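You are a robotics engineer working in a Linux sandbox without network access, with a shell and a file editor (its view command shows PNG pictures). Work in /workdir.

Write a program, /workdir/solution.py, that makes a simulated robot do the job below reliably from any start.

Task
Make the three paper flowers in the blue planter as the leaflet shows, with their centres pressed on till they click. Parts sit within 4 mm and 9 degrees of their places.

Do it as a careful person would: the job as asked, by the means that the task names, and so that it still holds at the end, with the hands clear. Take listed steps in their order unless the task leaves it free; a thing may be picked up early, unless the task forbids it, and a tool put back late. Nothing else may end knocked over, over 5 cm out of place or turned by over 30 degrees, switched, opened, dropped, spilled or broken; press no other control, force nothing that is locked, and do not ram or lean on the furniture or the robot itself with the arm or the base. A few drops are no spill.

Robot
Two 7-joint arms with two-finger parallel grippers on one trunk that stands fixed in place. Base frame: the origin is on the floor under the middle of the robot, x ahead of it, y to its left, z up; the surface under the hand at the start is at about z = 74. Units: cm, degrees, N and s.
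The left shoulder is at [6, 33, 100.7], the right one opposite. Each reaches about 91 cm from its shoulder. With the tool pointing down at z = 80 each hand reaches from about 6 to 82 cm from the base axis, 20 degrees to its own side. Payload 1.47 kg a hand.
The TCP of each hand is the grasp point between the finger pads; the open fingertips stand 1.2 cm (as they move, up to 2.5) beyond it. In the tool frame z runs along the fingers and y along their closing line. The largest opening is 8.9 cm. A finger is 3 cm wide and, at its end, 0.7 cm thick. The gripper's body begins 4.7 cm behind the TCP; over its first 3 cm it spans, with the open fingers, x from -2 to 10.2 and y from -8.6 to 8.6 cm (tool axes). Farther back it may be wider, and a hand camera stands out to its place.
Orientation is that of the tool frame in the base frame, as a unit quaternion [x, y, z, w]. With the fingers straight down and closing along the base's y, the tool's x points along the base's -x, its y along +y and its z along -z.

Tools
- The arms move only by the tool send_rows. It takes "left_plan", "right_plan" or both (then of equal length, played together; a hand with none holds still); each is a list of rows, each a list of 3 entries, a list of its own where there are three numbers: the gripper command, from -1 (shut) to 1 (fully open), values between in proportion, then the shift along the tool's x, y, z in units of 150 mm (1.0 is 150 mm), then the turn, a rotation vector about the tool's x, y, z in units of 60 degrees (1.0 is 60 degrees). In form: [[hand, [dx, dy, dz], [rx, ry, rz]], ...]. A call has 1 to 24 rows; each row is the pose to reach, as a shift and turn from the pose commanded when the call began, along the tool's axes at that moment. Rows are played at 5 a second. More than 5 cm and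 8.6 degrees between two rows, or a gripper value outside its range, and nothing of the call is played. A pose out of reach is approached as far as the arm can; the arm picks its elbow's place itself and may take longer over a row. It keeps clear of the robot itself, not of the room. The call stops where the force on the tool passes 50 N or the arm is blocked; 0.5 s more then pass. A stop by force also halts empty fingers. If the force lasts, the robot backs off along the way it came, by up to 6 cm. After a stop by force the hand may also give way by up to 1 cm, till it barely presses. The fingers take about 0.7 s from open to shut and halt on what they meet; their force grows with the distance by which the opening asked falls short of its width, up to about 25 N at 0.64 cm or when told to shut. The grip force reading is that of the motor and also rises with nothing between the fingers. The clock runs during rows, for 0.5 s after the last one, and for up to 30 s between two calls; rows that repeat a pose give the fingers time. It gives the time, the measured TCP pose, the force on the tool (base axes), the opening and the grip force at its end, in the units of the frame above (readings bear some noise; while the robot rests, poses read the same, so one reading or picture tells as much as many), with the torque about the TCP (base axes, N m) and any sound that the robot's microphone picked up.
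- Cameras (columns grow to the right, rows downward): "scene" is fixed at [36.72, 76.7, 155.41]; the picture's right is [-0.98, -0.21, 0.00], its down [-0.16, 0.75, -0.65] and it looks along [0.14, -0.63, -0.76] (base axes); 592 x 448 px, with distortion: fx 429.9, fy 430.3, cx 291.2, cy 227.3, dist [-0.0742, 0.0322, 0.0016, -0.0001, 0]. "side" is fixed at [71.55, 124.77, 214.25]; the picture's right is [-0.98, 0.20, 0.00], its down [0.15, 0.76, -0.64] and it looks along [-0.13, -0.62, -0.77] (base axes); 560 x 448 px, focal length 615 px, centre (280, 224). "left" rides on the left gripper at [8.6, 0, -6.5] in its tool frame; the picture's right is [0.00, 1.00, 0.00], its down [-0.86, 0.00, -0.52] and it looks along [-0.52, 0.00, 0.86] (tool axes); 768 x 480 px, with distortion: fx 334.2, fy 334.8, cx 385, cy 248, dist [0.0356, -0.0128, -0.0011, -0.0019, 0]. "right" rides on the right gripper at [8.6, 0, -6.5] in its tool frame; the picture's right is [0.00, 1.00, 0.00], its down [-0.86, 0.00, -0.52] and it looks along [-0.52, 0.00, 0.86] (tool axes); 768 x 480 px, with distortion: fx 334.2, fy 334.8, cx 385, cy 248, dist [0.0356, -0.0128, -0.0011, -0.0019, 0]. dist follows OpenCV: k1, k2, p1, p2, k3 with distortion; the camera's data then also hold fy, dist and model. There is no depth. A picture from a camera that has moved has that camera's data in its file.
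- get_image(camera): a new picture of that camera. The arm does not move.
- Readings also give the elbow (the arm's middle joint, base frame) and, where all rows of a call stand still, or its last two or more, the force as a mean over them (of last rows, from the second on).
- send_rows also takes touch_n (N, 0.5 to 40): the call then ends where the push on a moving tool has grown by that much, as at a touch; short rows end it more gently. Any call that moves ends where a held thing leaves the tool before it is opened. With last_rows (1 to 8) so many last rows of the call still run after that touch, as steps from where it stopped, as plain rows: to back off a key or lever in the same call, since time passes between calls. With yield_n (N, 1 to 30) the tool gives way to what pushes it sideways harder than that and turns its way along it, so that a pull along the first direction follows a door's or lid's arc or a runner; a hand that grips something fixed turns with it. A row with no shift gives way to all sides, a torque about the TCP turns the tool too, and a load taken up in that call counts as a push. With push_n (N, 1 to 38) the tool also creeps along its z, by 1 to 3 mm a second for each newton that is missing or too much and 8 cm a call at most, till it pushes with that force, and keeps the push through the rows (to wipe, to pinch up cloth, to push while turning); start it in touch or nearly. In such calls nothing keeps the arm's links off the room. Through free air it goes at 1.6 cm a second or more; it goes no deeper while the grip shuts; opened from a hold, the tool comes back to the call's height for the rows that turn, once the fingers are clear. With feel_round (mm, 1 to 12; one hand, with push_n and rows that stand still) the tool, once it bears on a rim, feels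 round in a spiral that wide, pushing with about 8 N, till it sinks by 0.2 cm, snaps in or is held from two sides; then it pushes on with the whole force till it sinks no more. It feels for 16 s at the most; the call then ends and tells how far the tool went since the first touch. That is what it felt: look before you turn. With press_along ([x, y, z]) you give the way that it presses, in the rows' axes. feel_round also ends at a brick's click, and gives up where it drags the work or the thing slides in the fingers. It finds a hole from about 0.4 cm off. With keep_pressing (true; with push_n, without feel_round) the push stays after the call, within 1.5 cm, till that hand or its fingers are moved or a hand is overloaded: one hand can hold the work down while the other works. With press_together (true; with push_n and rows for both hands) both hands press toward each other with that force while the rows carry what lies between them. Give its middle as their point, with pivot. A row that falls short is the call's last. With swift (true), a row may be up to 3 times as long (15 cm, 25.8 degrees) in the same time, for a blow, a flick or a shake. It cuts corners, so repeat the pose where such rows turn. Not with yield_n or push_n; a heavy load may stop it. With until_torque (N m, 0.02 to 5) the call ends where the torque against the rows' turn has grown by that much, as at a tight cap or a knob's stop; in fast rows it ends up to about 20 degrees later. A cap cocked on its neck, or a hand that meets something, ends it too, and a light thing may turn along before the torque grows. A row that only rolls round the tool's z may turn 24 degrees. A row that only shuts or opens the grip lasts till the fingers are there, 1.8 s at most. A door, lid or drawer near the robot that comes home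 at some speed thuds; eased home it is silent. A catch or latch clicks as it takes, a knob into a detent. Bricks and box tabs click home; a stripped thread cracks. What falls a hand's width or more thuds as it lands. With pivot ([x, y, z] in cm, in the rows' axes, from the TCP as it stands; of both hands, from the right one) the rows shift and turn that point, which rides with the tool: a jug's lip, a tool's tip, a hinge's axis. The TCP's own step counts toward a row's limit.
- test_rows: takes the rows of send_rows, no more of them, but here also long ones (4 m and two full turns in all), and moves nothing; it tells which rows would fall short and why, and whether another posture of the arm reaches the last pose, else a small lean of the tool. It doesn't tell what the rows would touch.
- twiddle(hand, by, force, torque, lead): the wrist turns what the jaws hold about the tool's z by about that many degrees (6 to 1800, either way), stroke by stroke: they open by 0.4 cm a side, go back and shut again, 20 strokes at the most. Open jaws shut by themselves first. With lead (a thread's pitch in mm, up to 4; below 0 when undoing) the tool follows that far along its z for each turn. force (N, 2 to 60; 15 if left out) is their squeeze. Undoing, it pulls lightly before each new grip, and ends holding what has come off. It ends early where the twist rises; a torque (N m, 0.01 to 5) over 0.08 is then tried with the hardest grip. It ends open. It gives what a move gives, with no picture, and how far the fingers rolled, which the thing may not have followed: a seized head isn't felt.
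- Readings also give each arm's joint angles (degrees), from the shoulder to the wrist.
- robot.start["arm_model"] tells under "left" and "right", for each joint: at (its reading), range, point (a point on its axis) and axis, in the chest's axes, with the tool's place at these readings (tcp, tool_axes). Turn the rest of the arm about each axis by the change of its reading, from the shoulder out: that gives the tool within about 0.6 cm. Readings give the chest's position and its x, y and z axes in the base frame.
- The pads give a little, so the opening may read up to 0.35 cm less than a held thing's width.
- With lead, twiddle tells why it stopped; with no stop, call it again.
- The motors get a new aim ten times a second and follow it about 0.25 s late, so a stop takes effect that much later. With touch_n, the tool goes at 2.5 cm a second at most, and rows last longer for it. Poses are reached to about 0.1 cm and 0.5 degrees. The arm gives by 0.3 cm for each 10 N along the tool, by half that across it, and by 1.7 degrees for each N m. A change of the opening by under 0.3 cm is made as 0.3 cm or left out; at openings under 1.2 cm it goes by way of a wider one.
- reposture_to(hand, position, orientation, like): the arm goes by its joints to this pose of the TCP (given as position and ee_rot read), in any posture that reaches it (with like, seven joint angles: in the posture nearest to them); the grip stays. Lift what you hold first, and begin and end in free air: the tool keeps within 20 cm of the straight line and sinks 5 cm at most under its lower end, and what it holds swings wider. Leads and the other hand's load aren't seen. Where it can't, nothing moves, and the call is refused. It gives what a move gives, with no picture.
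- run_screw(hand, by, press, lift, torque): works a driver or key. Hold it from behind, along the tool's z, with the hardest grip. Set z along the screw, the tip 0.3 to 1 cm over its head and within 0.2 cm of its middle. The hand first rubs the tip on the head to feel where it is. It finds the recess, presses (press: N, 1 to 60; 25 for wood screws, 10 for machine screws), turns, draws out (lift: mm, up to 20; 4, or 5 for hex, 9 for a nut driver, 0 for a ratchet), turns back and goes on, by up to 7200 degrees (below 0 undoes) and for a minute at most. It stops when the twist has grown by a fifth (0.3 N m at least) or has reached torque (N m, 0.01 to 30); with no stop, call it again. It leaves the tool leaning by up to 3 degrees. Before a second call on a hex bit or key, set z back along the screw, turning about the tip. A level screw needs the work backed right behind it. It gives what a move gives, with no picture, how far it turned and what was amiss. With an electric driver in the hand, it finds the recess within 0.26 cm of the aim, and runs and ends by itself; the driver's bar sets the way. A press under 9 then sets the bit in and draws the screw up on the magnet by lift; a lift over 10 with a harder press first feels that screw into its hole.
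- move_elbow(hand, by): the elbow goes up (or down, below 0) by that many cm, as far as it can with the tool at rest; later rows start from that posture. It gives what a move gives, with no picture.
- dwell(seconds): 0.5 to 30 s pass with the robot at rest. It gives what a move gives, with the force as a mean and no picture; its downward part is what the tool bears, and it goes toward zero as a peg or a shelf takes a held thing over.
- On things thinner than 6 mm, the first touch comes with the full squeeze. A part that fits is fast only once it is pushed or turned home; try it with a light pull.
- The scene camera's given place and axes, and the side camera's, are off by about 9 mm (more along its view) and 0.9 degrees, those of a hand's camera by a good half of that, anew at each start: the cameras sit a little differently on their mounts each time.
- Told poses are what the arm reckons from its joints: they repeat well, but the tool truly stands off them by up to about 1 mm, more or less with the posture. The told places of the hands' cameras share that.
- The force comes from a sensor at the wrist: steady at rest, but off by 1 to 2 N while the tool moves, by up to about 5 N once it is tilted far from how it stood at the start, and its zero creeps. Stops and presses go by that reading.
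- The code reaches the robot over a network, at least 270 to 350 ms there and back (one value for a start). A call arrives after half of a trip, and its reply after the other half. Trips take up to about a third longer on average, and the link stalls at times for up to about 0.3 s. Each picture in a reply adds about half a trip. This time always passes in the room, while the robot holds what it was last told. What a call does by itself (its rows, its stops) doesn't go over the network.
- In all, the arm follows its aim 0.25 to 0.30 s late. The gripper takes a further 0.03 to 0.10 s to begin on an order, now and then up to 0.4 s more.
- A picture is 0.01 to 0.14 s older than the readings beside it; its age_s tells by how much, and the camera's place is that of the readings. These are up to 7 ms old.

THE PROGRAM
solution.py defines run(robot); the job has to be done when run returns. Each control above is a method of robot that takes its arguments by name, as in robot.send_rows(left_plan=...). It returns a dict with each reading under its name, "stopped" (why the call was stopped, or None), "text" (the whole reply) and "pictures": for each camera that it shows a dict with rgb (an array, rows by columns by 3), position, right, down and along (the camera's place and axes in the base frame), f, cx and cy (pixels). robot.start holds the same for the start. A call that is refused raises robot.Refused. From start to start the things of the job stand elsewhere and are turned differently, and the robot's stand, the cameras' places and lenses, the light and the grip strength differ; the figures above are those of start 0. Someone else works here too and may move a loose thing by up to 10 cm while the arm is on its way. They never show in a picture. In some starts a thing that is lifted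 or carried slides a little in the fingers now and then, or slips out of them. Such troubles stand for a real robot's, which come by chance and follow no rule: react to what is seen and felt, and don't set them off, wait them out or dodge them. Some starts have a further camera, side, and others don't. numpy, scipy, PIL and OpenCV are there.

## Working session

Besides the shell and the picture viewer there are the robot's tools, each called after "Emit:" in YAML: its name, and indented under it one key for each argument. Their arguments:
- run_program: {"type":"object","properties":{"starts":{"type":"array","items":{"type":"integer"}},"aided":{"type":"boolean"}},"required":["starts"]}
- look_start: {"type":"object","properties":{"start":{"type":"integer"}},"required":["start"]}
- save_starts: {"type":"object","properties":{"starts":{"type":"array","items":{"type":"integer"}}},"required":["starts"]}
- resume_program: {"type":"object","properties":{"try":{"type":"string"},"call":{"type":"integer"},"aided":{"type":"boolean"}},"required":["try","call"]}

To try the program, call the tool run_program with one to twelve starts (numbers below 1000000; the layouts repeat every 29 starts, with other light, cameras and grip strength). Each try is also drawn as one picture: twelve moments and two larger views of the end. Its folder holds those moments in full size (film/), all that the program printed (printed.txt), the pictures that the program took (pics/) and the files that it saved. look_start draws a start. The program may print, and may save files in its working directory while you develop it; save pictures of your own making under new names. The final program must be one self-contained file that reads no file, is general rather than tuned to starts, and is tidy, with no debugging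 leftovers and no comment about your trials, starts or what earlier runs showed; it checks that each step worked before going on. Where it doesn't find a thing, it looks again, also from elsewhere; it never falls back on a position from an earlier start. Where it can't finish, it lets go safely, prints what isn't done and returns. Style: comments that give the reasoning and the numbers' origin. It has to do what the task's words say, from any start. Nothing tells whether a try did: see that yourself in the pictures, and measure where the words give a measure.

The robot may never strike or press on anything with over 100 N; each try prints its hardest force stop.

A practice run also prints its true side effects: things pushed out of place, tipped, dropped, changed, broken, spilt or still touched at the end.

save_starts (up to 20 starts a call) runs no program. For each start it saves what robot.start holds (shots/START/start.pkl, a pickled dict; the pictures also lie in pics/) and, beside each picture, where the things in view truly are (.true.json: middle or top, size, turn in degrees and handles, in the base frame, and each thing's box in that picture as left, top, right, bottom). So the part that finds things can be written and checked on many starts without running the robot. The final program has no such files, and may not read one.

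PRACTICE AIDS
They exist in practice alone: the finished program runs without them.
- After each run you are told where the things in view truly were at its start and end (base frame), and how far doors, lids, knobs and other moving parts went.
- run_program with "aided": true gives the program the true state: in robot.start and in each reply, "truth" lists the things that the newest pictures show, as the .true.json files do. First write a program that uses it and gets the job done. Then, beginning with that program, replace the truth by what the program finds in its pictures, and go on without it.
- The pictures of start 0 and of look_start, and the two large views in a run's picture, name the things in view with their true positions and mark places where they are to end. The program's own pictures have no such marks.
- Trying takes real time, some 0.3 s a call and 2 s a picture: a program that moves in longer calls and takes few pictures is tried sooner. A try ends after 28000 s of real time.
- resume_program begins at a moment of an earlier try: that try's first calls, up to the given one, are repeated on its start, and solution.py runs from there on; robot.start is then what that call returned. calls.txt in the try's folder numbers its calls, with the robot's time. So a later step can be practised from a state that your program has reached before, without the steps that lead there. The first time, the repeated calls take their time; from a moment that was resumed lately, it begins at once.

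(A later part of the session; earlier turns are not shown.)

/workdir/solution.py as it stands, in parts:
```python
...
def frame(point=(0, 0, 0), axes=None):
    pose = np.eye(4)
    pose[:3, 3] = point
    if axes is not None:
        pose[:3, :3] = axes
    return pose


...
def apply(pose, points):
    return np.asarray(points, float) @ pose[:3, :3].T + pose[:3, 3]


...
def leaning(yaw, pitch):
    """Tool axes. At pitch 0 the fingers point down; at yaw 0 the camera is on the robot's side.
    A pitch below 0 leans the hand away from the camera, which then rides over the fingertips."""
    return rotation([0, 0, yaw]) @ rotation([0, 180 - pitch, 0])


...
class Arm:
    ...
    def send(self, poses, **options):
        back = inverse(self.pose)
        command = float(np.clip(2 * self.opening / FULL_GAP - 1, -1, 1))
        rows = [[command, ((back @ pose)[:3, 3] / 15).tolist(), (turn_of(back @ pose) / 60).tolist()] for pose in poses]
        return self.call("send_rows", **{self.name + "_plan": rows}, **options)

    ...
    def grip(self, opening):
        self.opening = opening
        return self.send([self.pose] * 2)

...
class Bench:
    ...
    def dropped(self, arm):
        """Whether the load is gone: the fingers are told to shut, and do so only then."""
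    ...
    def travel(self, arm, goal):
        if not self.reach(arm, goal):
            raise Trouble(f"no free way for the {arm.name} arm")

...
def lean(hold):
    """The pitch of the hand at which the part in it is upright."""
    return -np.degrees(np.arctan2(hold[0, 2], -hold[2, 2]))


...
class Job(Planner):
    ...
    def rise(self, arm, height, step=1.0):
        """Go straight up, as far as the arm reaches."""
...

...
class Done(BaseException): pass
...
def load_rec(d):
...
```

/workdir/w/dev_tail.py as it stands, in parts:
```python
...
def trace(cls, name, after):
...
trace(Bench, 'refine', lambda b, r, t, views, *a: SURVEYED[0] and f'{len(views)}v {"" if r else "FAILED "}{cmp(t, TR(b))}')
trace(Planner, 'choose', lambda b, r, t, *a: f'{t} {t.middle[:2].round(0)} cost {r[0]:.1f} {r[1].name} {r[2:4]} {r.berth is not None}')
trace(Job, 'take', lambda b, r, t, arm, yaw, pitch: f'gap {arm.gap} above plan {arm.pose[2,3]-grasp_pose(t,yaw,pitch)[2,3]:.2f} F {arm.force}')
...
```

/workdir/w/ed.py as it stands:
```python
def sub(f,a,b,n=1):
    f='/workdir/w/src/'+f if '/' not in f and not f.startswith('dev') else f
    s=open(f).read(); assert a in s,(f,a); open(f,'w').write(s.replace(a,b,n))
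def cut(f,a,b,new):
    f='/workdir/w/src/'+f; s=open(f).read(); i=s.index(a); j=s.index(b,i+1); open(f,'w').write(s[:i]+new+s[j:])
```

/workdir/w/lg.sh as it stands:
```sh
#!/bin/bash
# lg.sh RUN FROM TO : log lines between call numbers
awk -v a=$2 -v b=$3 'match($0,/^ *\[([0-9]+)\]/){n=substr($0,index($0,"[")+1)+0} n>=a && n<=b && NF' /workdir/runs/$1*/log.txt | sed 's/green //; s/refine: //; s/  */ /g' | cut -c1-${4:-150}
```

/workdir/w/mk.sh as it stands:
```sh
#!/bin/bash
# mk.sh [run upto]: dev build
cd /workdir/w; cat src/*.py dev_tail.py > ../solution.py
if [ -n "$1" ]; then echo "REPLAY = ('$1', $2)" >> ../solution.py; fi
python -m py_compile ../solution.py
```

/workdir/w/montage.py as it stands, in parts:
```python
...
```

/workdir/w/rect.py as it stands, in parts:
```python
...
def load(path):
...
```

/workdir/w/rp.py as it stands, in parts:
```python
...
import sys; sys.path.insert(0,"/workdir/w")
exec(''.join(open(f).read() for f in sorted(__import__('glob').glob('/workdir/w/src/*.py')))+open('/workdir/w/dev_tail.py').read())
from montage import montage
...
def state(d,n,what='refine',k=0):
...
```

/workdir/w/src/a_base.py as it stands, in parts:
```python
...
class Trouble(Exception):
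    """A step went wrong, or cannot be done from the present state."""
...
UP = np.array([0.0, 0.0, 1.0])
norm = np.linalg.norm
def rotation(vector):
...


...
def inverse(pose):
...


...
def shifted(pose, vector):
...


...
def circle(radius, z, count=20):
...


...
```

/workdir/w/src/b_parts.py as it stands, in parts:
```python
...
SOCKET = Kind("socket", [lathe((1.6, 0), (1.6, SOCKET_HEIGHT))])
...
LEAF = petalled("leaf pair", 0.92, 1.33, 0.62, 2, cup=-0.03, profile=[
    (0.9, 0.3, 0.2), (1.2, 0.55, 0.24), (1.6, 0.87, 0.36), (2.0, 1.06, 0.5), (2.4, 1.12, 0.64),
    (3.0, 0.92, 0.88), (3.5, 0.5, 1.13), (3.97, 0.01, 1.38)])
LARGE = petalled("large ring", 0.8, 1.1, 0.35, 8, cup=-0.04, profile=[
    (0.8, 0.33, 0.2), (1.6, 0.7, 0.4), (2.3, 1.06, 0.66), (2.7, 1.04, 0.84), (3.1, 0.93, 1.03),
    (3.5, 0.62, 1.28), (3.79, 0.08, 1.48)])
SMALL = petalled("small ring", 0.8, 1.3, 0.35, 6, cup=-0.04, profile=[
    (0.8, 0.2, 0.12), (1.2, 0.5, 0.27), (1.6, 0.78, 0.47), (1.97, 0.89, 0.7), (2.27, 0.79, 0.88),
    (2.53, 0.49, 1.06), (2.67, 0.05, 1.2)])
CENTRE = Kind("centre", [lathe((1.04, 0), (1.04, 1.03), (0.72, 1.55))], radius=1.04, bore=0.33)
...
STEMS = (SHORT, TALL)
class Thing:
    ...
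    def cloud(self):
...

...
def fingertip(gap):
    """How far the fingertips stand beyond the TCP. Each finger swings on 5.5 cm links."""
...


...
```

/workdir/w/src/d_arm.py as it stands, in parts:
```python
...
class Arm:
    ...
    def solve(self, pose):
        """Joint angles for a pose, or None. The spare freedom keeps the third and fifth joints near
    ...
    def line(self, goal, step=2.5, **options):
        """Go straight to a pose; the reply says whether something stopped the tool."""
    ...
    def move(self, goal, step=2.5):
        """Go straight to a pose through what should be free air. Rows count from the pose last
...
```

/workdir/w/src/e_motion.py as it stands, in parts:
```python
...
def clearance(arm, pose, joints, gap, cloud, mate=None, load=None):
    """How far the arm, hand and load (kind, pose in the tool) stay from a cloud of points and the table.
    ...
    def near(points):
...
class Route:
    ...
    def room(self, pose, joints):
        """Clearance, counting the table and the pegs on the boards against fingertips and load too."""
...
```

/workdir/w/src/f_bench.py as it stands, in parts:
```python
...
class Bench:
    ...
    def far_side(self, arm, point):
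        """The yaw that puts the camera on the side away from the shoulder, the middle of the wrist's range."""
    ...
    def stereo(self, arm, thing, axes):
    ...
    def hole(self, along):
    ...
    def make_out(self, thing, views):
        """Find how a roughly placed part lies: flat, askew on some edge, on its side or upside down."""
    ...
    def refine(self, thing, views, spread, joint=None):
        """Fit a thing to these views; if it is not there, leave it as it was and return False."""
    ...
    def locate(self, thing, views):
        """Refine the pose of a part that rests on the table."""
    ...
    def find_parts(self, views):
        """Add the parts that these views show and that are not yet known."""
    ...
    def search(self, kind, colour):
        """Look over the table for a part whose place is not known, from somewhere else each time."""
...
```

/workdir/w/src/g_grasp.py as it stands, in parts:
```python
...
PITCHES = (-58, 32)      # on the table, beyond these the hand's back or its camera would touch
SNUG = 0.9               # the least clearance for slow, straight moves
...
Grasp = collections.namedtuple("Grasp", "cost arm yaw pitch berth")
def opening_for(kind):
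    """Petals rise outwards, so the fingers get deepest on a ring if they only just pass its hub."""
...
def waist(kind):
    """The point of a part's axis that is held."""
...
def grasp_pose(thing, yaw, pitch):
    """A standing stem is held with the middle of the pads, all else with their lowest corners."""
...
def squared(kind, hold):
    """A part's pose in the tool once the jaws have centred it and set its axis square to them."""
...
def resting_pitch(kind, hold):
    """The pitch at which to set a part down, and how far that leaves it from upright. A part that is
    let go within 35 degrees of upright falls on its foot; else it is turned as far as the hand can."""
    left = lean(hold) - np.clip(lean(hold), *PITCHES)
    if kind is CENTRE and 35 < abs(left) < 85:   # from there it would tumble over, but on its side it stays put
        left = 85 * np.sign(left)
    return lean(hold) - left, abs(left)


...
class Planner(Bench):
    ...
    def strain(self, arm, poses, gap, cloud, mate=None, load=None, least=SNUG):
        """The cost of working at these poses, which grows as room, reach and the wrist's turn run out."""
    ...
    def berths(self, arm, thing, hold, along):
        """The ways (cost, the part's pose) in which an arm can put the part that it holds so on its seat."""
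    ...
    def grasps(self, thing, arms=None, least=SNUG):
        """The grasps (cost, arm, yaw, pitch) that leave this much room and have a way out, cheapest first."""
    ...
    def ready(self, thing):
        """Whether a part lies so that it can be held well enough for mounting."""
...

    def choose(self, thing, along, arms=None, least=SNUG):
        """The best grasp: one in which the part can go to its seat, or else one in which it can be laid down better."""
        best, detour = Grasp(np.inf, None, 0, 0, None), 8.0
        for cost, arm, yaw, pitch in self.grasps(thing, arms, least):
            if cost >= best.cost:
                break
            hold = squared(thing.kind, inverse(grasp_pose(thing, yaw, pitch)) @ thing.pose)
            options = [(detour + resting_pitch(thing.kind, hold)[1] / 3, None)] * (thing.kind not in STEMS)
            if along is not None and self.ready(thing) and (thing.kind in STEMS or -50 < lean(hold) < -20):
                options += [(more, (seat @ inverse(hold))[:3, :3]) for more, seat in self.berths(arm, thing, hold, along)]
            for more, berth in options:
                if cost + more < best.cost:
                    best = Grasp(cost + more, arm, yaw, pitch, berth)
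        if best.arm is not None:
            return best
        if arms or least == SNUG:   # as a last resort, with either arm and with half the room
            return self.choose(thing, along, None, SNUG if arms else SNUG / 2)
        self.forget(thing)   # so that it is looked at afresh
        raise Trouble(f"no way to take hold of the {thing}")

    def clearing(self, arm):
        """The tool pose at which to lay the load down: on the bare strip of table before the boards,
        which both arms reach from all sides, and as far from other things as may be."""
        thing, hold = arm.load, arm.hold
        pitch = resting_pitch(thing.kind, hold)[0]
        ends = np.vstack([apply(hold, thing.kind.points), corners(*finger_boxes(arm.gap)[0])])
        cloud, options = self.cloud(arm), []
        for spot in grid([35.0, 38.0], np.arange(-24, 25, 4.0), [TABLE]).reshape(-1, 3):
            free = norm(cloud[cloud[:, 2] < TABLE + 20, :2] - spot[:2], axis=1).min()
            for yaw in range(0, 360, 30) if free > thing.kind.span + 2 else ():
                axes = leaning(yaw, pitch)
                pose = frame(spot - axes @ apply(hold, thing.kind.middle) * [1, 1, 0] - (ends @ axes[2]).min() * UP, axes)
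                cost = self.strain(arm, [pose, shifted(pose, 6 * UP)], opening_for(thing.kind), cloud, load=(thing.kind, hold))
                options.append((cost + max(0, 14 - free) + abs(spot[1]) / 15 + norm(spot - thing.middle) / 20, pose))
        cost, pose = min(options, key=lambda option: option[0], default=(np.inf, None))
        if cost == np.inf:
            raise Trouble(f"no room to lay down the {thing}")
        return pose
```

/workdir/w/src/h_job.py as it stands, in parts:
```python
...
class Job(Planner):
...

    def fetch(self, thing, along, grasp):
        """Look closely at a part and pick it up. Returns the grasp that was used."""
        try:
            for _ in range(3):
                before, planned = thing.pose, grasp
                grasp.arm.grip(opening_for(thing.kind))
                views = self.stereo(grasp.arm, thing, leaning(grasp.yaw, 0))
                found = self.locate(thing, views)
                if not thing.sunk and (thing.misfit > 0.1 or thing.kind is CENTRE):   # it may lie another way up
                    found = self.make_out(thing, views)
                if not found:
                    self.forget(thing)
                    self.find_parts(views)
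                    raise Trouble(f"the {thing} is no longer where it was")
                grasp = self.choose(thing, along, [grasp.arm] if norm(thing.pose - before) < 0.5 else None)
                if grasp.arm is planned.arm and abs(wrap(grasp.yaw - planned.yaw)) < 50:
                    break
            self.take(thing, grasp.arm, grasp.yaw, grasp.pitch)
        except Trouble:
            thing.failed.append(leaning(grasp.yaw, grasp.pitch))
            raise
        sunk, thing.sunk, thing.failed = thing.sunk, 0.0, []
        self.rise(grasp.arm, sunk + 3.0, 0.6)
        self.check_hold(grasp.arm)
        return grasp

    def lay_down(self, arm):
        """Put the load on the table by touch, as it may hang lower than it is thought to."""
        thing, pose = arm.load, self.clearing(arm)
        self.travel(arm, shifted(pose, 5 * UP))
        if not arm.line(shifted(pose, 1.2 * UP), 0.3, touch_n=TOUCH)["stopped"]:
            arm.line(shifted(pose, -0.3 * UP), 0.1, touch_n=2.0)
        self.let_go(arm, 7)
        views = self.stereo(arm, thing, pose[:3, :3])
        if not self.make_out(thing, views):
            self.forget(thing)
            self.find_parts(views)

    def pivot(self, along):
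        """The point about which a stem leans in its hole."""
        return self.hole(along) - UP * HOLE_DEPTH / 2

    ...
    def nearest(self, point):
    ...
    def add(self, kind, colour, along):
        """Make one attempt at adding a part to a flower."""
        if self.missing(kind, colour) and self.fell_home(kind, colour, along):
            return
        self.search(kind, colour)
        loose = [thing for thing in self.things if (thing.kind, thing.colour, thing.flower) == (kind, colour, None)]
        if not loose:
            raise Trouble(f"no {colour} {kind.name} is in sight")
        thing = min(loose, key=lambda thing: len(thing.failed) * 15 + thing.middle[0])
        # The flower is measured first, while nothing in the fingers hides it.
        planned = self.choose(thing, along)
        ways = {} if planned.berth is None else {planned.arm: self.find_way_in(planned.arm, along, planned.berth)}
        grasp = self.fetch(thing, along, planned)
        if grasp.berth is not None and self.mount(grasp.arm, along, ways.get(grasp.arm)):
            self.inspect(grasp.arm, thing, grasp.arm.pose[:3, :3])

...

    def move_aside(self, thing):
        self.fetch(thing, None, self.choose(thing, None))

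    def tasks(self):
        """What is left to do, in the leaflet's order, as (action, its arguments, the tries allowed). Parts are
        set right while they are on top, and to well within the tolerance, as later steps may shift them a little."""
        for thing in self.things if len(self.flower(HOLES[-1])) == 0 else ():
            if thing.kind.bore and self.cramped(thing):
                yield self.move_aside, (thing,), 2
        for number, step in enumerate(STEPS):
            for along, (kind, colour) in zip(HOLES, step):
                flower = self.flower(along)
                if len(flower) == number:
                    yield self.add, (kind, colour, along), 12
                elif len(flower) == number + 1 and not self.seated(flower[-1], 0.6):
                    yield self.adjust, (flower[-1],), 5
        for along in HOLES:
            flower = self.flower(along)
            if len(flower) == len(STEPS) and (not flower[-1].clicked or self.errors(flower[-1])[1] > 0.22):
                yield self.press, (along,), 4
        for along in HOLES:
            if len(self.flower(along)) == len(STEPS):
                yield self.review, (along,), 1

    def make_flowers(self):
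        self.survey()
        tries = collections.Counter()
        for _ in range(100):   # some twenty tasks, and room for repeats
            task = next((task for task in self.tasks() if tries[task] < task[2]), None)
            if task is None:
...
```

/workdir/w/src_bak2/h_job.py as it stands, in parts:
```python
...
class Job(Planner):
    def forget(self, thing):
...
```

```bash
cd /workdir/w; python - <<'E'
import glob,re,pickle,numpy as np
for f in sorted(glob.glob('/workdir/runs/0[23][1289]_*/log.txt')):
    if int(f.split('/')[3][:3])<28: continue
    L=open(f).read().split('\n')
    if not any('slipped' in l for l in L): continue
    R=pickle.load(open(f.replace('log.txt','rec.pkl'),'rb'))
    for i,l in enumerate(L):
        if 'slipped' in l:
            tk=[x for x in L[:i] if ' take:' in x][-1]; ch=[x for x in L[:i] if 'check_hold' in x][-1]; st=[x for x in L[:i] if 'STOP' in x][-1:]
            n0=int(tk[1:tk.index(']')]); n1=int(re.search(r'\[(\d+)\]',st[0]).group(1)) if st else n0
            name,kw,r=R['log'][n1-1-R['n0']]; r0=R['log'][n0-1-R['n0']][2]; h=kw.get('hand') or ('left' if 'left_plan' in kw else 'right')
            print(f.split('/')[3],l[4:20],'calls',n1-n0,name[:4],'dt %.1f'%(r['clock']-r0['clock']),'moved',(np.array(r[h+'_position'])-r0[h+'_position']).round(0),'grip',r0[h+'_grasp_force'],re.sub(' +',' ',ch[ch.index('waist')+6:]))
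E
```

```text
028_start4 yellow centre sl calls 3 send dt 4.2 moved [-0.  0. 12.] grip 27.3 [-0.92 0.04 2.09] lean -25.0 roll -0.0 gap 2.03
029_start11 white small ring calls 4 repo dt 7.6 moved [-35.  10.  26.] grip 28.1 [-0.99 -0.02 2.42] lean -25.3 roll 0.0 gap 1.48
029_start11 yellow centre sl calls 3 send dt 5.5 moved [-0. -0. 24.] grip 28.3 [-0.95 -0.01 2.3 ] lean -45.6 roll -0.0 gap 2.08
029_start4 yellow centre sl calls 4 repo dt 7.7 moved [-2.  4.  4.] grip 28.1 [0.38 0.02 2.46] lean -147.7 roll -0.0 gap 2.07
029_start7 pink large ring  calls 4 repo dt 6.3 moved [ 4. -7. 12.] grip 28.0 [-1.23 0.03 2.25] lean -25.3 roll -0.2 gap 1.6
031_start14 orange small rin calls 3 repo dt 4.5 moved [4. 8. 8.] grip 27.9 [-1.19 0.01 2.43] lean -37.3 roll -0.0 gap 1.57
031_start15 white small ring calls 3 repo dt 4.8 moved [ 4. 16. 11.] grip 28.1 [-1.27 0.04 2.42] lean -38.8 roll 0.0 gap 1.56
031_start16 green leaf pair  calls 3 send dt 5.0 moved [-0. -0. 22.] grip 27.7 [-1.08 0.02 2.22] lean -38.6 roll 0.1 gap 1.66
032_start19 pink large ring  calls 3 repo dt 5.0 moved [  4. -12.  14.] grip 28.4 [-1.22 0.01 2.24] lean -25.0 roll 0.0 gap 1.56
032_start27 green leaf pair  calls 5 send dt 9.5 moved [-43.  30.  15.] grip 27.8 [-1.03 0.06 2.03] lean -42.1 roll -0.0 gap 1.73
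032_start27 green leaf pair  calls 4 repo dt 6.4 moved [0. 2. 9.] grip 27.6 [-1.07 0.04 2.31] lean -37.6 roll -0.0 gap 1.87
032_start27 pink large ring  calls 4 repo dt 6.7 moved [ 11. -15.  15.] grip 28.2 [-1.24 0.02 2.19] lean -25.2 roll 0.0 gap 1.6
```

```bash
cd /workdir/w; cat > t_drop.py <<'E'

_mf0 = Job.make_flowers
def _mf(self):
    arm = [a for a in self.arms if a.load][0]; t = arm.load; n = sum(u.flower is not None for u in self.things)
    x, y, z, yaw, pitch = DROP
    axes = leaning(yaw, pitch)
    self.travel(arm, frame(np.array([x, y, z]) - axes @ apply(arm.hold, t.kind.middle), axes))
    print('DROPPING', t, t.middle, t.tilt)
    arm.grip(4); arm.send([arm.pose] * 6); self.rise(arm, 8); arm.grip(0); self.dropped(arm)
    tasks = self.tasks
    def some():
        if sum(u.flower is not None for u in self.things) > n: raise Done()
        return tasks()
    self.tasks = some
    _mf0(self)
Job.make_flowers = _mf
Job.stand_back = lambda self: None
E
cat > td.sh <<'E'
#!/bin/bash
# td.sh RUN N "x,y,z,yaw,pitch"
cd /workdir/w; ./mk.sh $1 $2; echo "DROP = ($3)" >> ../solution.py; cat t_drop.py >> ../solution.py
E
chmod +x td.sh; python - <<'E'
exec(open('rp.py').read())
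R=load_rec('032_start17')
for S in R['snaps']:
    if S['what']=='mount':
        a=[a for a in S['arms'] if a['load'] is not None][0]; t=S['things'][a['load']]; print(S['n'],a['name'],t['kind'],round(lean(a['hold'])),end='; ')
E
./td.sh 032_start17 $(python - <<'E'
exec(open('rp.py').read())
print([S['n'] for S in load_rec('032_start17')['snaps'] if S['what']=='mount'][0])
E
) "58,14,92,180,-15"; grep REPLAY ../solution.py | tail -1
```

```text
81 right short stem -30; 115 right short stem -30; 150 left tall stem -30; 185 right leaf pair -38; 224 right leaf pair -37; 262 right leaf pair -37; 305 right large ring -25; 339 left large ring -26; 373 left large ring -26; 409 left small ring -25; 449 right small ring -25; 484 left small ring -26; 520 left centre -25; 558 right centre -25; 593 left centre -25; REPLAY = ('032_start17', 81)
```

Emit:
resume_program:
  try: "032_start17"
  call: 81
  aided: true

```text
start 17: the program ran to its end; ended at 250 s after 53 calls; force stops 0; side effects: none; picture: runs/033_start17/film.png
truly, at the start (base frame, cm): flower planter middle [50.3, 3.1, 76.3], turned -94.0 degrees; short stem middle [49.9, 23.5, 81.6], turned 90.0 degrees; leaf pair middle [55.6, -32.0, 75.5], turned 176.0 degrees; large petal ring middle [37.3, 25.6, 74.7], turned 13.0 degrees; small petal ring middle [54.6, -22.7, 75.4], turned -103.0 degrees; tall stem middle [71.1, 23.5, 83.6], turned 90.0 degrees; leaf pair middle [67.1, -49.6, 74.7], turned -10.0 degrees; large petal ring middle [71.1, 34.5, 75.5], turned 90.0 degrees; small petal ring middle [39.9, -28.1, 74.6], turned 28.0 degrees; short stem middle [60.5, 23.5, 81.6], turned 90.0 degrees; leaf pair middle [78.7, -32.1, 74.7], turned -114.0 degrees; large petal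 ring middle [61.3, 30.7, 75.5], turned -174.0 degrees; small petal ring middle [67.9, -21.5, 75.4], turned -152.0 degrees; flower centre middle [61.7, 0.8, 74.8], turned -80.0 degrees; flower centre middle [61.9, -5.6, 74.8], turned -156.0 degrees; flower centre middle [66.8, 12.1, 74.8], turned -156.0 degrees
truly, at the end (base frame, cm): flower planter middle [50.3, 3.1, 76.3], turned -94.0 degrees; short stem middle [64.9, 14.0, 74.8], turned 93.0 degrees; leaf pair middle [55.6, -32.0, 75.5], turned 176.0 degrees; large petal ring middle [37.3, 25.6, 74.7], turned 13.0 degrees; small petal ring middle [54.6, -22.7, 75.4], turned -103.0 degrees; tall stem middle [71.1, 23.5, 83.6], turned 90.0 degrees; leaf pair middle [67.1, -49.6, 74.7], turned -10.0 degrees; large petal ring middle [71.1, 34.5, 75.5], turned 90.0 degrees; small petal ring middle [39.9, -28.1, 74.6], turned 28.0 degrees; short stem middle [49.6, -5.7, 82.0], turned 56.0 degrees; leaf pair middle [78.7, -32.1, 74.7], turned -114.0 degrees; large petal ring middle [61.3, 30.7, 75.5], turned -174.0 degrees; small petal ring middle [67.9, -21.5, 75.4], turned -152.0 degrees; flower centre middle [61.7, 0.8, 74.8], turned -80.0 degrees; flower centre middle [61.9, -5.6, 74.8], turned -156.0 degrees; flower centre middle [66.8, 12.1, 74.8], turned -156.0 degrees
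The green short stem slipped from the fingers.
cut short
calls 134 cpu 9
```

```bash
cd /workdir/w; ./lg.sh 033_start17 0 999 130 | grep -v "2v\|1v" | head -40
```

```text
DROPPING short stem [58.09 14. 91.98] 14.80725616824022
 [83] send_rows ["right joints allow a turn about the tool's z of: [140.0, -230.0]", 'heard: thud']
The short stem slipped from the fingers.
[90] fell_home: False
[103] make_out: False short stem [89.99 27.93 81.67] y-89 t106 mf 0.45 | err [28.96 10.96 -1.76] yaw 0 tilt 0
[103] 4v short stem [58.03 14.17 75.32] y130 t94 mf 0.03 | err [-0.09 0.11 0.02] yaw 0 tilt 94
[103] make_out: True short stem [58.03 14.17 75.32] y130 t94 mf 0.03 | err [-0.09 0.11 0.02] yaw 0 tilt 94
[103] choose: short stem [60. 23.] cost 3.5 right (225, -30) True
[107] find_way_in: entry [49.62 -5.82 78.7 ] less hole [ 0.03 -0.01] axis [0. 0. 1.]
[112] choose: short stem [61. 23.] cost 3.5 right (225, -30) True
[118] take: gap 1.09 above plan 0.04 F [-0.5 0.3 0.7]
[120] check_hold: waist [-0.03 0.04 0.64] lean -30.2 roll 0.1 gap 1.09
[122] check_hold: waist [-0.05 0.02 0.62] lean -30.4 roll 0.1 gap 1.09
[124] check_hold: waist [-0.04 0.02 0.63] lean -30.3 roll 0.0 gap 1.09
[128] slide: gone 3.38/3.50 F [-0.6 0.3 0.4]
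[134] inspect: short stem errors [0.06 0.06 0. ] clock 248.9 cpu 9
cut short
calls 134 cpu 9
```

```bash
cd /workdir/w; sed -i 's/ > n: raise Done()/ > n + MORE: raise Done()/' t_drop.py; sed -i 's/echo "DROP = (\$3)"/echo "DROP = ($3); MORE = ${4:-0}"/' td.sh; ./td.sh 032_start17 81 "58,14,92,180,-15" 1
```

```text
(no output)
```

Emit:
resume_program:
  try: "032_start17"
  call: 81
  aided: true

```text
start 17: the program ran to its end; ended at 405 s after 150 calls; force stops 0; side effects: none; picture: runs/034_start17/film.png
truly, at the start (base frame, cm): flower planter middle [50.3, 3.1, 76.3], turned -94.0 degrees; short stem middle [49.9, 23.5, 81.6], turned 90.0 degrees; leaf pair middle [55.6, -32.0, 75.5], turned 176.0 degrees; large petal ring middle [37.3, 25.6, 74.7], turned 13.0 degrees; small petal ring middle [54.6, -22.7, 75.4], turned -103.0 degrees; tall stem middle [71.1, 23.5, 83.6], turned 90.0 degrees; leaf pair middle [67.1, -49.6, 74.7], turned -10.0 degrees; large petal ring middle [71.1, 34.5, 75.5], turned 90.0 degrees; small petal ring middle [39.9, -28.1, 74.6], turned 28.0 degrees; short stem middle [60.5, 23.5, 81.6], turned 90.0 degrees; leaf pair middle [78.7, -32.1, 74.7], turned -114.0 degrees; large petal ring middle [61.3, 30.7, 75.5], turned -174.0 degrees; small petal ring middle [67.9, -21.5, 75.4], turned -152.0 degrees; flower centre middle [61.7, 0.8, 74.8], turned -80.0 degrees; flower centre middle [61.9, -5.6, 74.8], turned -156.0 degrees; flower centre middle [66.8, 12.1, 74.8], turned -156.0 degrees
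truly, at the end (base frame, cm): flower planter middle [50.3, 3.1, 76.3], turned -94.0 degrees; short stem middle [64.9, 14.0, 74.8], turned 93.0 degrees; leaf pair middle [55.6, -32.0, 75.5], turned 176.0 degrees; large petal ring middle [37.3, 25.6, 74.7], turned 13.0 degrees; small petal ring middle [54.6, -22.7, 75.4], turned -103.0 degrees; tall stem middle [71.1, 23.5, 83.6], turned 90.0 degrees; leaf pair middle [67.1, -49.6, 74.7], turned -10.0 degrees; large petal ring middle [71.1, 34.5, 75.5], turned 90.0 degrees; small petal ring middle [39.9, -28.1, 74.6], turned 28.0 degrees; short stem middle [49.7, -5.7, 82.0], turned 56.0 degrees; leaf pair middle [78.7, -32.1, 74.7], turned -114.0 degrees; large petal ring middle [61.3, 30.7, 75.5], turned -174.0 degrees; small petal ring middle [67.9, -21.5, 75.4], turned -152.0 degrees; flower centre middle [61.7, 0.8, 74.8], turned -80.0 degrees; flower centre middle [61.9, -5.6, 74.8], turned -156.0 degrees; flower centre middle [66.8, 12.1, 74.8], turned -156.0 degrees
e green short stem.
Trying again: no way to take hold of the green short stem.
Trying again: no way to take hold of the green short stem.
Trying again: no way to take hold of the green short stem.
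Trying again: no way to take hold of the green short stem.
Trying again: no way to take hold of the green short stem.
Trying again: no way to take hold of the green short stem.
cut short
calls 231 cpu 39
```

```bash
cd /workdir/w; ./lg.sh 034_start17 135 999 130 | head -40
```

```text
[139] 2v FAILED short stem [50.92 11.74 75.2 ] y86 t0 mf 0.87 | err [-13.98 -2.26 7.2 ] yaw 0 tilt 94
[139] fell_home: False
[151] 2v FAILED short stem [92.25 37.11 75.74] y-66 t64 mf 0.44 | err [24.61 17.66 3.94] yaw 0 tilt 94
[151] make_out: False short stem [92.25 37.11 75.74] y-66 t64 mf 0.44 | err [24.61 17.66 3.94] yaw 0 tilt 94
[151] 4v short stem [58.03 14.19 75.37] y-139 t94 mf 0.03 | err [-0.09 0.13 0.04] yaw 0 tilt 94
[151] make_out: True short stem [58.03 14.19 75.37] y-139 t94 mf 0.03 | err [-0.09 0.13 0.04] yaw 0 tilt 94
Trying again: no way to take hold of the short stem.
[155] 2v FAILED short stem [50.92 11.74 75.2 ] y86 t0 mf 0.88 | err [-13.98 -2.26 7.2 ] yaw 0 tilt 94
[155] fell_home: False
[167] 2v FAILED short stem [87.88 37.15 81.99] y27 t100 mf 0.48 | err [24.68 16.67 6.01] yaw 0 tilt 94
[167] make_out: False short stem [87.88 37.15 81.99] y27 t100 mf 0.48 | err [24.68 16.67 6.01] yaw 0 tilt 94
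[167] 4v short stem [58.04 14.18 75.34] y-128 t94 mf 0.04 | err [-0.08 0.11 0.02] yaw 0 tilt 94
[167] make_out: True short stem [58.04 14.18 75.34] y-128 t94 mf 0.04 | err [-0.08 0.11 0.02] yaw 0 tilt 94
Trying again: no way to take hold of the short stem.
[171] 2v FAILED short stem [50.92 11.74 75.2 ] y86 t0 mf 0.87 | err [-13.98 -2.26 7.2 ] yaw 0 tilt 94
[171] fell_home: False
[183] 2v FAILED short stem [89.78 27.66 83.19] y-87 t117 mf 0.43 | err [24.29 19.7 5.33] yaw 0 tilt 94
[183] make_out: False short stem [89.78 27.66 83.19] y-87 t117 mf 0.43 | err [24.29 19.7 5.33] yaw 0 tilt 94
[183] 4v short stem [58.02 14.19 75.34] y115 t94 mf 0.03 | err [-0.1 0.12 0.04] yaw 0 tilt 94
[183] make_out: True short stem [58.02 14.19 75.34] y115 t94 mf 0.03 | err [-0.1 0.12 0.04] yaw 0 tilt 94
Trying again: no way to take hold of the short stem.
[187] 2v FAILED short stem [50.92 11.74 75.2 ] y86 t0 mf 0.88 | err [-13.98 -2.26 7.2 ] yaw 0 tilt 94
[187] fell_home: False
[199] 2v FAILED short stem [89.69 28.07 82.41] y-157 t116 mf 0.45 | err [24.65 20.16 4.58] yaw 0 tilt 94
[199] make_out: False short stem [89.69 28.07 82.41] y-157 t116 mf 0.45 | err [24.65 20.16 4.58] yaw 0 tilt 94
[199] 4v short stem [58.03 14.21 75.34] y-133 t94 mf 0.03 | err [-0.08 0.14 0.05] yaw 0 tilt 94
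[199] make_out: True short stem [58.03 14.21 75.34] y-133 t94 mf 0.03 | err [-0.08 0.14 0.05] yaw 0 tilt 94
Trying again: no way to take hold of the short stem.
[203] 2v FAILED short stem [50.92 11.74 75.2 ] y86 t0 mf 0.88 | err [-13.98 -2.26 7.2 ] yaw 0 tilt 94
[203] fell_home: False
[215] 2v FAILED short stem [91.77 27.71 79.9 ] y18 t89 mf 0.45 | err [24.8 20.19 5.22] yaw 0 tilt 94
[215] make_out: False short stem [91.77 27.71 79.9 ] y18 t89 mf 0.45 | err [24.8 20.19 5.22] yaw 0 tilt 94
[215] 4v short stem [58.04 14.2 75.33] y180 t94 mf 0.03 | err [-0.08 0.13 0.01] yaw 0 tilt 94
[215] make_out: True short stem [58.04 14.2 75.33] y180 t94 mf 0.03 | err [-0.08 0.13 0.01] yaw 0 tilt 94
Trying again: no way to take hold of the short stem.
[219] 2v FAILED short stem [50.92 11.74 75.2 ] y86 t0 mf 0.87 | err [-13.98 -2.26 7.2 ] yaw 0 tilt 94
[219] fell_home: False
[231] 2v FAILED short stem [89.27 27.78 82.67] y-51 t108 mf 0.45 | err [24.46 20.23 5.74] yaw 0 tilt 94
[231] make_out: False short stem [89.27 27.78 82.67] y-51 t108 mf 0.45 | err [24.46 20.23 5.74] yaw 0 tilt 94
[231] 4v short stem [58.04 14.19 75.35] y-145 t94 mf 0.03 | err [-0.08 0.12 0.04] yaw 0 tilt 94
```

```bash
cd /workdir/w; cat > d2.py <<'E'
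exec(open('rp.py').read())
R=load_rec('034_start17'); job,t,v,m=state(R,151,'refine',-1); job.refine(t,v,m['spread'],m['joint']); job.things.append(t)
G=list(job.grasps(t)); print(len(G))
for c,arm,yaw,p in G[:40]:
    hold=squared(t.kind,inverse(grasp_pose(t,yaw,p))@t.pose)
    B=list(job.berths(arm,t,hold,8.8)); print((arm.name[0],yaw,p,round(lean(hold)),len(B)),end=' ')
arm=job.arms[1]
print()
for p in (-90,-80,-70,-60):
  for yaw in range(0,360,45):
    pose=frame(job.hole(8.8)+UP*5.7,leaning(yaw,p)); 
    for a in job.arms:
        j=a.solve(pose)
        if j is not None: print((p,yaw,a.name[0],round(clearance(a,pose,j,3,job.cloud(a,[job.planter,t])),1)),end=' ')
E
python d2.py | sed 's/np.float64//g'
```

```text
[151] refine: 4v green short stem  [58.03 14.19 75.37] y-139 t94 mf 0.03 | err [-0.09  0.13  0.04] yaw 0 tilt 94
0

(-90, 45, 'l', (-1.1)) (-90, 90, 'l', (1.2)) (-90, 135, 'r', (2.1)) (-90, 180, 'r', (2.6)) (-90, 225, 'l', (2.6)) (-90, 270, 'r', (-4.1)) (-90, 270, 'l', (-4.1)) (-90, 315, 'r', (2.6)) (-80, 45, 'l', (-1.2)) (-80, 90, 'l', (2.9)) (-80, 135, 'r', (1.5)) (-80, 180, 'r', (5.6)) (-80, 225, 'l', (5.6)) (-80, 270, 'r', (-4.1)) (-80, 270, 'l', (-4.1)) (-80, 315, 'r', (3.2)) (-70, 45, 'l', (-1.3)) (-70, 90, 'l', (4.4)) (-70, 135, 'r', (-0.2)) (-70, 135, 'l', (5.9)) (-70, 180, 'r', (7.2)) (-70, 180, 'l', (7.2)) (-70, 225, 'l', (5.8)) (-70, 270, 'r', (-3.2)) (-70, 270, 'l', (-3.2)) (-70, 315, 'r', (4.0)) (-60, 45, 'l', (0.3)) (-60, 90, 'l', (6.0)) (-60, 135, 'r', (-1.7)) (-60, 135, 'l', (7.3)) (-60, 180, 'r', (8.6)) (-60, 180, 'l', (8.6)) (-60, 225, 'l', (6.1)) (-60, 270, 'r', (-0.3)) (-60, 270, 'l', (-0.3)) (-60, 315, 'r', (5.5)) 
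```

```bash
cd /workdir/w; cat > dead.py <<'E'
exec(open('rp.py').read())
R=load_rec('032_start17'); A=[S['n'] for S in R['snaps'] if S['what']=='add']
def probe(job,kind,pose):
    t=Thing(kind,'x',pose); keep=job.things
    job.things=[u for u in keep if u.flower is not None or u is job.planter or u.kind is SOCKET]+[t]
    r=next(job.grasps(t,least=SNUG/2),None) is not None
    job.things=keep; return r
for name,kind,n,flip in (('centre',CENTRE,A[14],0),('centre inv',CENTRE,A[14],180),('small',SMALL,A[11],0),('large',LARGE,A[8],0),('leaf',LEAF,A[5],0)):
    job,_,_,_=state(R,n,'add'); P=job.planter.pose; s=''
    for side in (1,-1):
        for along in (0,6):
            for d in (1.1,1.8,2.7,4,5.5,7.5):
                if d<(kind.span if kind is not LEAF else 1.1): s+=' '; continue
                pose=P@frame((along,side*(2.7+d),kind.height*(flip>0)),rotation([flip,0,0]))
                s+='.' if probe(job,kind,pose) else 'X'
            s+='|'
    print('%-11s'%name,s,flush=True)
print(apply(P,(0,5,0)))
E
time python dead.py
```

```text
centre      XX....|XX....|XXX...|XXX...|
centre inv  X.....|X.....|XX....|X.....|
small         ....|  ....|  ....|  ....|
large          ...|   ...|   ...|   ...|
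leaf        XX....|XX....|XX....|XX....|
[45.27  3.34 74.  ]
real	1m41.196s
user	1m38.277s
sys	0m0.093s
```

```bash
cd /workdir/w; python - <<'E'
from ed import *
# grasp points along a lying stem, and laying it down again
cut('g_grasp.py',"    def choose(","    def clearing(",'''    def choose(self, thing, along, arms=None, least=SNUG):
        """The best grasp: one in which the part can go to its seat, or else one in which it can be laid down
        better; or None. As a last resort it may be with either arm, and with half the room."""
        best, detour = Grasp(np.inf, None, 0, 0, None), 8.0
        for cost, arm, yaw, pitch in self.grasps(thing, arms, least):
            if cost >= best.cost:
                break
            hold = squared(thing.kind, inverse(grasp_pose(thing, yaw, pitch)) @ thing.pose)
            options = [(detour + resting_pitch(thing.kind, hold)[1] / 3, None)] * (not thing.sunk)
            if along is not None and self.ready(thing) and (thing.kind in STEMS or -50 < lean(hold) < -20):
                options += [(more, (seat @ inverse(hold))[:3, :3]) for more, seat in self.berths(arm, thing, hold, along)]
            for more, berth in options:
                if cost + more < best.cost:
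                    best = Grasp(cost + more, arm, yaw, pitch, berth)
        if best.arm is None and (arms or least == SNUG):
            return self.choose(thing, along, None, SNUG if arms else SNUG / 2)
        return best if best.arm else None

    def obstacle(self, thing):
        """A loose neighbour that can be taken, and without which this part could be taken too; or None."""
        now = self.things
        for other in now:
            if other is not thing and other.kind.bore and other.flower is None \\
                    and norm(other.middle - thing.middle) < other.kind.span + thing.kind.height / 2 + 6:
                self.things = [rest for rest in now if rest is not other]
                helps = next(self.grasps(thing), None)
                self.things = now
                if helps and self.choose(other, None):
                    return other
        return None

    def dragging(self, thing):
        """The arm, the pose of its shut fingertips on top of a part, and the shift that draws it into the open."""
        top = apply(thing.pose, waist(thing.kind))
        top[2] += thing.kind.radius if 45 < thing.tilt < 135 else thing.kind.height / 2
        others = np.vstack([self.room] + [other.cloud for other in self.things if other is not thing])
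        others = others[others[:, 2] < top[2] + 5, :2]
        shift = max(circle(6, 0, 16), key=lambda shift: sum(
            min(norm(others - (top + shift * part)[:2], axis=1).min(), 9) for part in (0.3, 0.6, 1)))
        options = []
        for arm, yaw, (pitch, roll) in itertools.product(self.arms, range(0, 360, 20), ((0, 0), (-40, 0), (0, 38), (0, -38))):
            axes = leaning(yaw, pitch) @ rotation([roll, 0, 0])
            tip = -np.sign(np.round(axes[2], 3)) * (1.3, 0.6, 0) + UP * fingertip(0)   # the end that is lowest
            pose = frame(top - axes @ tip, axes)
            poses = [pose, shifted(pose, 1.5 * UP), shifted(pose, shift), shifted(pose, shift + 4 * UP)]
            options.append((self.strain(arm, poses, 0, self.cloud(arm, [thing]), least=0.3), arm, pose))
        cost, arm, pose = min(options, key=lambda option: option[0])
        if cost == np.inf:
            raise Trouble(f"no way to get at the {thing}")
        return arm, pose, shift

''')
sub('g_grasp.py','''    left = lean(hold) - np.clip(lean(hold), *PITCHES)
''','''    if kind in STEMS:   # it would not stay standing, so it is laid flat
        return np.clip(lean(hold) - 90 * np.sign(lean(hold)), *PITCHES), 45
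    left = lean(hold) - np.clip(lean(hold), *PITCHES)
''')
sub('g_grasp.py','''                options.append((cost + max(0, 14 - free)''','''                if thing.kind in STEMS:   # with its tip towards this arm's side, the same arm can take it to stand it up
                    cost += 6 * (1 - arm.side * (axes @ hold[:3, 2])[1])
                options.append((cost + max(0, 14 - free)''')
sub('g_grasp.py',"if free > thing.kind.span + 2 else","if free > max(thing.kind.span, thing.kind.height / 3) + 2 else")
sub('h_job.py','''                if grasp.arm is planned.arm and abs(''','''                if grasp is None:
                    raise Trouble(f"no way to take hold of the {thing}")
                if grasp.arm is planned.arm and abs(''')
sub('h_job.py','''        """Look closely at a part and pick it up. Returns the grasp that was used."""
        try:
            for _ in range(3):
                before, planned = thing.pose, grasp
                grasp.arm.grip(opening_for(thing.kind))
                views = self.stereo(grasp.arm, thing, leaning(grasp.yaw, 0))
                found = self.locate(thing, views)
                if not thing.sunk and (thing.misfit > 0.1 or thing.kind is CENTRE):   # it may lie another way up
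                    found = self.make_out(thing, views)
                if not found:
                    self.forget(thing)
                    self.find_parts(views)
                    raise Trouble(f"the {thing} is no longer where it was")
''','''        """Look closely at a part and pick it up. Returns the grasp that was used."""
        try:
            for _ in range(3):
                before, planned = thing.pose, grasp
                grasp.arm.grip(opening_for(thing.kind))
                self.examine(grasp.arm, thing, leaning(grasp.yaw, 0))
''')
sub('h_job.py','''            thing.failed.append(leaning(grasp.yaw, grasp.pitch))''','''            thing.failed.append(leaning(planned.yaw, planned.pitch))''')
sub('h_job.py','''    def fetch(self''','''    def examine(self, arm, thing, axes):
        """Locate a loose part from near. If it is gone, see whether the same pictures show it elsewhere."""
        views = self.stereo(arm, thing, axes)
        found = self.locate(thing, views)
        if not thing.sunk and (not found or thing.misfit > 0.1 or thing.kind is CENTRE):   # it may lie another way up
            found = self.make_out(thing, views)
        if not found:
            self.forget(thing)
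            self.find_parts(views)
            raise Trouble(f"the {thing} is no longer where it was")

    def fetch(self''')
cut('h_job.py',"        views = self.stereo(arm, thing, pose[:3, :3])\n        if not self.make_out","    def pivot(","        self.examine(arm, thing, pose[:3, :3])\n\n")
sub('h_job.py','''        planned = self.choose(thing, along)
''','''        planned = self.choose(thing, along)
        if planned is None:
            return self.make_room(thing)
''')
cut('h_job.py',"    def move_aside(","    def tasks(",'''    def move_aside(self, thing):
        grasp = self.choose(thing, None)
        if grasp is None:
            return self.make_room(thing)
        self.fetch(thing, None, grasp)

    def make_room(self, thing):
        """No hand can get at a part. Take away the neighbour that is in the way, or else draw the part into
        the open under a light push of the fingertips, whose rubber grips better than the table does."""
        arm = self.nearest(thing.middle)
        self.examine(arm, thing, leaning(self.far_side(arm, thing.middle), 0))
        if self.choose(thing, None):
            return
        if other := self.obstacle(thing):
            return self.move_aside(other)
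        arm, pose, shift = self.dragging(thing)
        arm.grip(0)
        self.travel(arm, shifted(pose, shift + 4 * UP))
        arm.move(shifted(pose, shift / 2 + 1.5 * UP), 0.8)
        arm.move(shifted(pose, 1.5 * UP), 0.8)
        if arm.line(shifted(pose, -0.6 * UP), 0.1, touch_n=2.0)["stopped"]:
            arm.move(shifted(arm.pose, -0.08 * UP))   # some 3 N more, by the arm's give
            arm.line(shifted(arm.pose, shift), 0.4, touch_n=10)
            thing.pose = shifted(thing.pose, (arm.pose - pose)[:3, 3] * [1, 1, 0])
        arm.move(shifted(pose, (arm.pose - pose)[:3, 3] * [1, 1, 0] + 1.5 * UP), 0.8)
        arm.move(shifted(pose, shift + 4 * UP), 0.8)
        self.examine(arm, thing, leaning(self.far_side(arm, thing.middle), 0))

''')
sub('dev_tail.py',"trace(Planner, 'choose', lambda b, r, t, *a: f'","trace(Planner, 'dragging', lambda b, r, t: f'{r[0].name} {r[1][:3,3]} {r[1][:3,2]} {r[2]}')\ntrace(Planner, 'obstacle', lambda b, r, t: str(r))\ntrace(Planner, 'choose', lambda b, r, t, *a: r and f'")
E
./td.sh 032_start17 81 "58,14,92,180,-15" 1
```

```text
(no output)
```

Emit:
resume_program:
  try: "032_start17"
  call: 81
  aided: true

```text
start 17: the program ran to its end; ended at 843 s after 359 calls; force stops 0; side effects: none; picture: runs/035_start17/film.png
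truly, at the start (base frame, cm): flower planter middle [50.3, 3.1, 76.3], turned -94.0 degrees; short stem middle [49.9, 23.5, 81.6], turned 90.0 degrees; leaf pair middle [55.6, -32.0, 75.5], turned 176.0 degrees; large petal ring middle [37.3, 25.6, 74.7], turned 13.0 degrees; small petal ring middle [54.6, -22.7, 75.4], turned -103.0 degrees; tall stem middle [71.1, 23.5, 83.6], turned 90.0 degrees; leaf pair middle [67.1, -49.6, 74.7], turned -10.0 degrees; large petal ring middle [71.1, 34.5, 75.5], turned 90.0 degrees; small petal ring middle [39.9, -28.1, 74.6], turned 28.0 degrees; short stem middle [60.5, 23.5, 81.6], turned 90.0 degrees; leaf pair middle [78.7, -32.1, 74.7], turned -114.0 degrees; large petal ring middle [61.3, 30.7, 75.5], turned -174.0 degrees; small petal ring middle [67.9, -21.5, 75.4], turned -152.0 degrees; flower centre middle [61.7, 0.8, 74.8], turned -80.0 degrees; flower centre middle [61.9, -5.6, 74.8], turned -156.0 degrees; flower centre middle [66.8, 12.1, 74.8], turned -156.0 degrees
truly, at the end (base frame, cm): flower planter middle [50.3, 3.1, 76.3], turned -94.0 degrees; short stem middle [50.9, 11.9, 82.0], turned 5.0 degrees; leaf pair middle [55.6, -32.0, 75.5], turned 176.0 degrees; large petal ring middle [37.3, 25.6, 74.7], turned 13.0 degrees; small petal ring middle [54.6, -22.7, 75.4], turned -103.0 degrees; tall stem middle [71.1, 23.5, 83.6], turned 90.0 degrees; leaf pair middle [67.1, -49.6, 74.7], turned -10.0 degrees; large petal ring middle [71.1, 34.5, 75.5], turned 90.0 degrees; small petal ring middle [39.9, -28.1, 74.6], turned 28.0 degrees; short stem middle [49.6, -5.7, 82.0], turned 56.0 degrees; leaf pair middle [78.7, -32.1, 74.7], turned -114.0 degrees; large petal ring middle [61.3, 30.7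, 75.5], turned -174.0 degrees; small petal ring middle [67.9, -21.5, 75.4], turned -152.0 degrees; flower centre middle [61.7, 0.8, 74.8], turned -80.0 degrees; flower centre middle [61.9, -5.6, 74.8], turned -156.0 degrees; flower centre middle [35.0, 8.0, 74.8], turned 84.0 degrees
The green short stem slipped from the fingers.
Aside yellow centre [66.79 12.09 74.81]
cut short
calls 437 cpu 53
```

```bash
cd /workdir/w; ./lg.sh 035_start17 135 999 130 | grep -v "2v\|4v\|False short" | head -40
```

```text
[140] choose: yellow centre [67. 12.] cost 13.7 right (270, -55) False
[140] obstacle: yellow centre
Aside yellow centre [66.79 12.09 74.81]
[140] choose: yellow centre [67. 12.] cost 13.7 right (270, -55) False
[148] make_out: True yellow centre [66.88 12.01 74.13] y-15 t0 mf 0.01 | err [ 0.08 -0.09 0.13] yaw 0 tilt 0
[148] choose: yellow centre [67. 12.] cost 13.5 right (270, -55) False
[150] 1v yellow centre [66.87 11.99 74.13] y-15 t0 mf 0.00 | err [ 0.07 -0.11 0.13] yaw 0 tilt 0
[154] take: gap 2.07 above plan 0.02 F [-0.8 0.2 0.4]
[156] 1v yellow centre [66.92 11.98 77.11] y-15 t0 mf 0.02 | err [ 0.02 -0.12 0.11] yaw 0 tilt 0
[156] check_hold: waist [-1.01 0.03 2.23] lean -55.1 roll 0.0 gap 2.07
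[170] make_out: True yellow centre [35.02 7.85 74.01] y-132 t0 mf 0.00 | err [ 0.02 -0.15 0.01] yaw 0 tilt 0
[170] lay_down: done
[170] choose: short stem [63. 14.] cost 25.1 right (180, -30) False
[177] choose: short stem [63. 14.] cost 25.2 right (180, -30) False
[179] 1v short stem [57.98 13.94 75.13] y169 t93 mf 0.01 | err [-0.03 -0.14 -0.03] yaw 0 tilt 94
[183] take: gap 1.09 above plan -0.04 F [-0.5 -0.1 0.6]
[185] 1v short stem [58.1 13.71 78.2 ] y169 t93 mf 0.00 | err [ 0.09 -0.07 0.06] yaw 0 tilt 94
[185] check_hold: waist [-0.74 -0. 2.29] lean -123.1 roll 0.0 gap 1.09
[196] lay_down: done
[196] choose: short stem [ 35. -12.] cost 6.4 left (90, 0) True
[201] find_way_in: entry [50.97 11.89 78.7 ] less hole [0.05 0.15] axis [0. 0. 1.]
[208] choose: short stem [ 35. -12.] cost 24.9 left (90, 0) False
[210] 1v short stem [35.07 -6.68 75.24] y153 t94 mf 0.00 | err [ 0.01 0.04 -0.01] yaw 0 tilt 94
[214] take: gap 1.09 above plan 0.03 F [-0.1 0.3 0. ]
[216] 1v short stem [34.89 -6.53 78.12] y147 t94 mf 0.01 | err [-0.05 0.19 -0.06] yaw 0 tilt 94
[216] check_hold: waist [0.03 0.09 2.45] lean -93.8 roll -0.0 gap 1.09
[232] lay_down: done
[232] choose: short stem [ 35. -12.] cost 3.4 left (90, -30) True
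[240] find_way_in: entry [50.94 11.94 78.7 ] less hole [0.02 0.2 ] axis [0. 0. 1.]
[245] choose: short stem [ 35. -12.] cost 3.4 left (90, -30) True
[247] 1v short stem [ 34.7 -17.12 75.02] y-47 t93 mf 0.00 | err [-0.02 0.07 -0.09] yaw 0 tilt 94
[251] take: gap 1.09 above plan -0.02 F [0. 0.4 0.4]
[253] 1v short stem [ 34.66 -17.06 78.06] y-42 t93 mf 0.01 | err [-0.04 0.03 -0.05] yaw 0 tilt 94
[253] check_hold: waist [-0.85 0.05 2.33] lean 62.6 roll 0.0 gap 1.09
[257] 1v short stem [50.92 11.99 83.14] y-15 t0 mf 0.02 | err [ 0.04 0.12 -0.06] yaw 0 tilt 1
[257] check_hold: waist [-0.85 0.07 2.33] lean 62.6 roll 0.2 gap 1.09
[259] 1v short stem [51.11 11.96 79.54] y-12 t0 mf 0.01 | err [ 0.17 0.14 -0.06] yaw 0 tilt 1
[259] check_hold: waist [-0.85 0.08 2.33] lean 62.3 roll 0.2 gap 1.09
[261] slide: gone 0.05/3.50 F [-0.1 0.2 0.6]
[264] slide: gone 0.04/3.50 F [-0.3 0.2 0.2]
```

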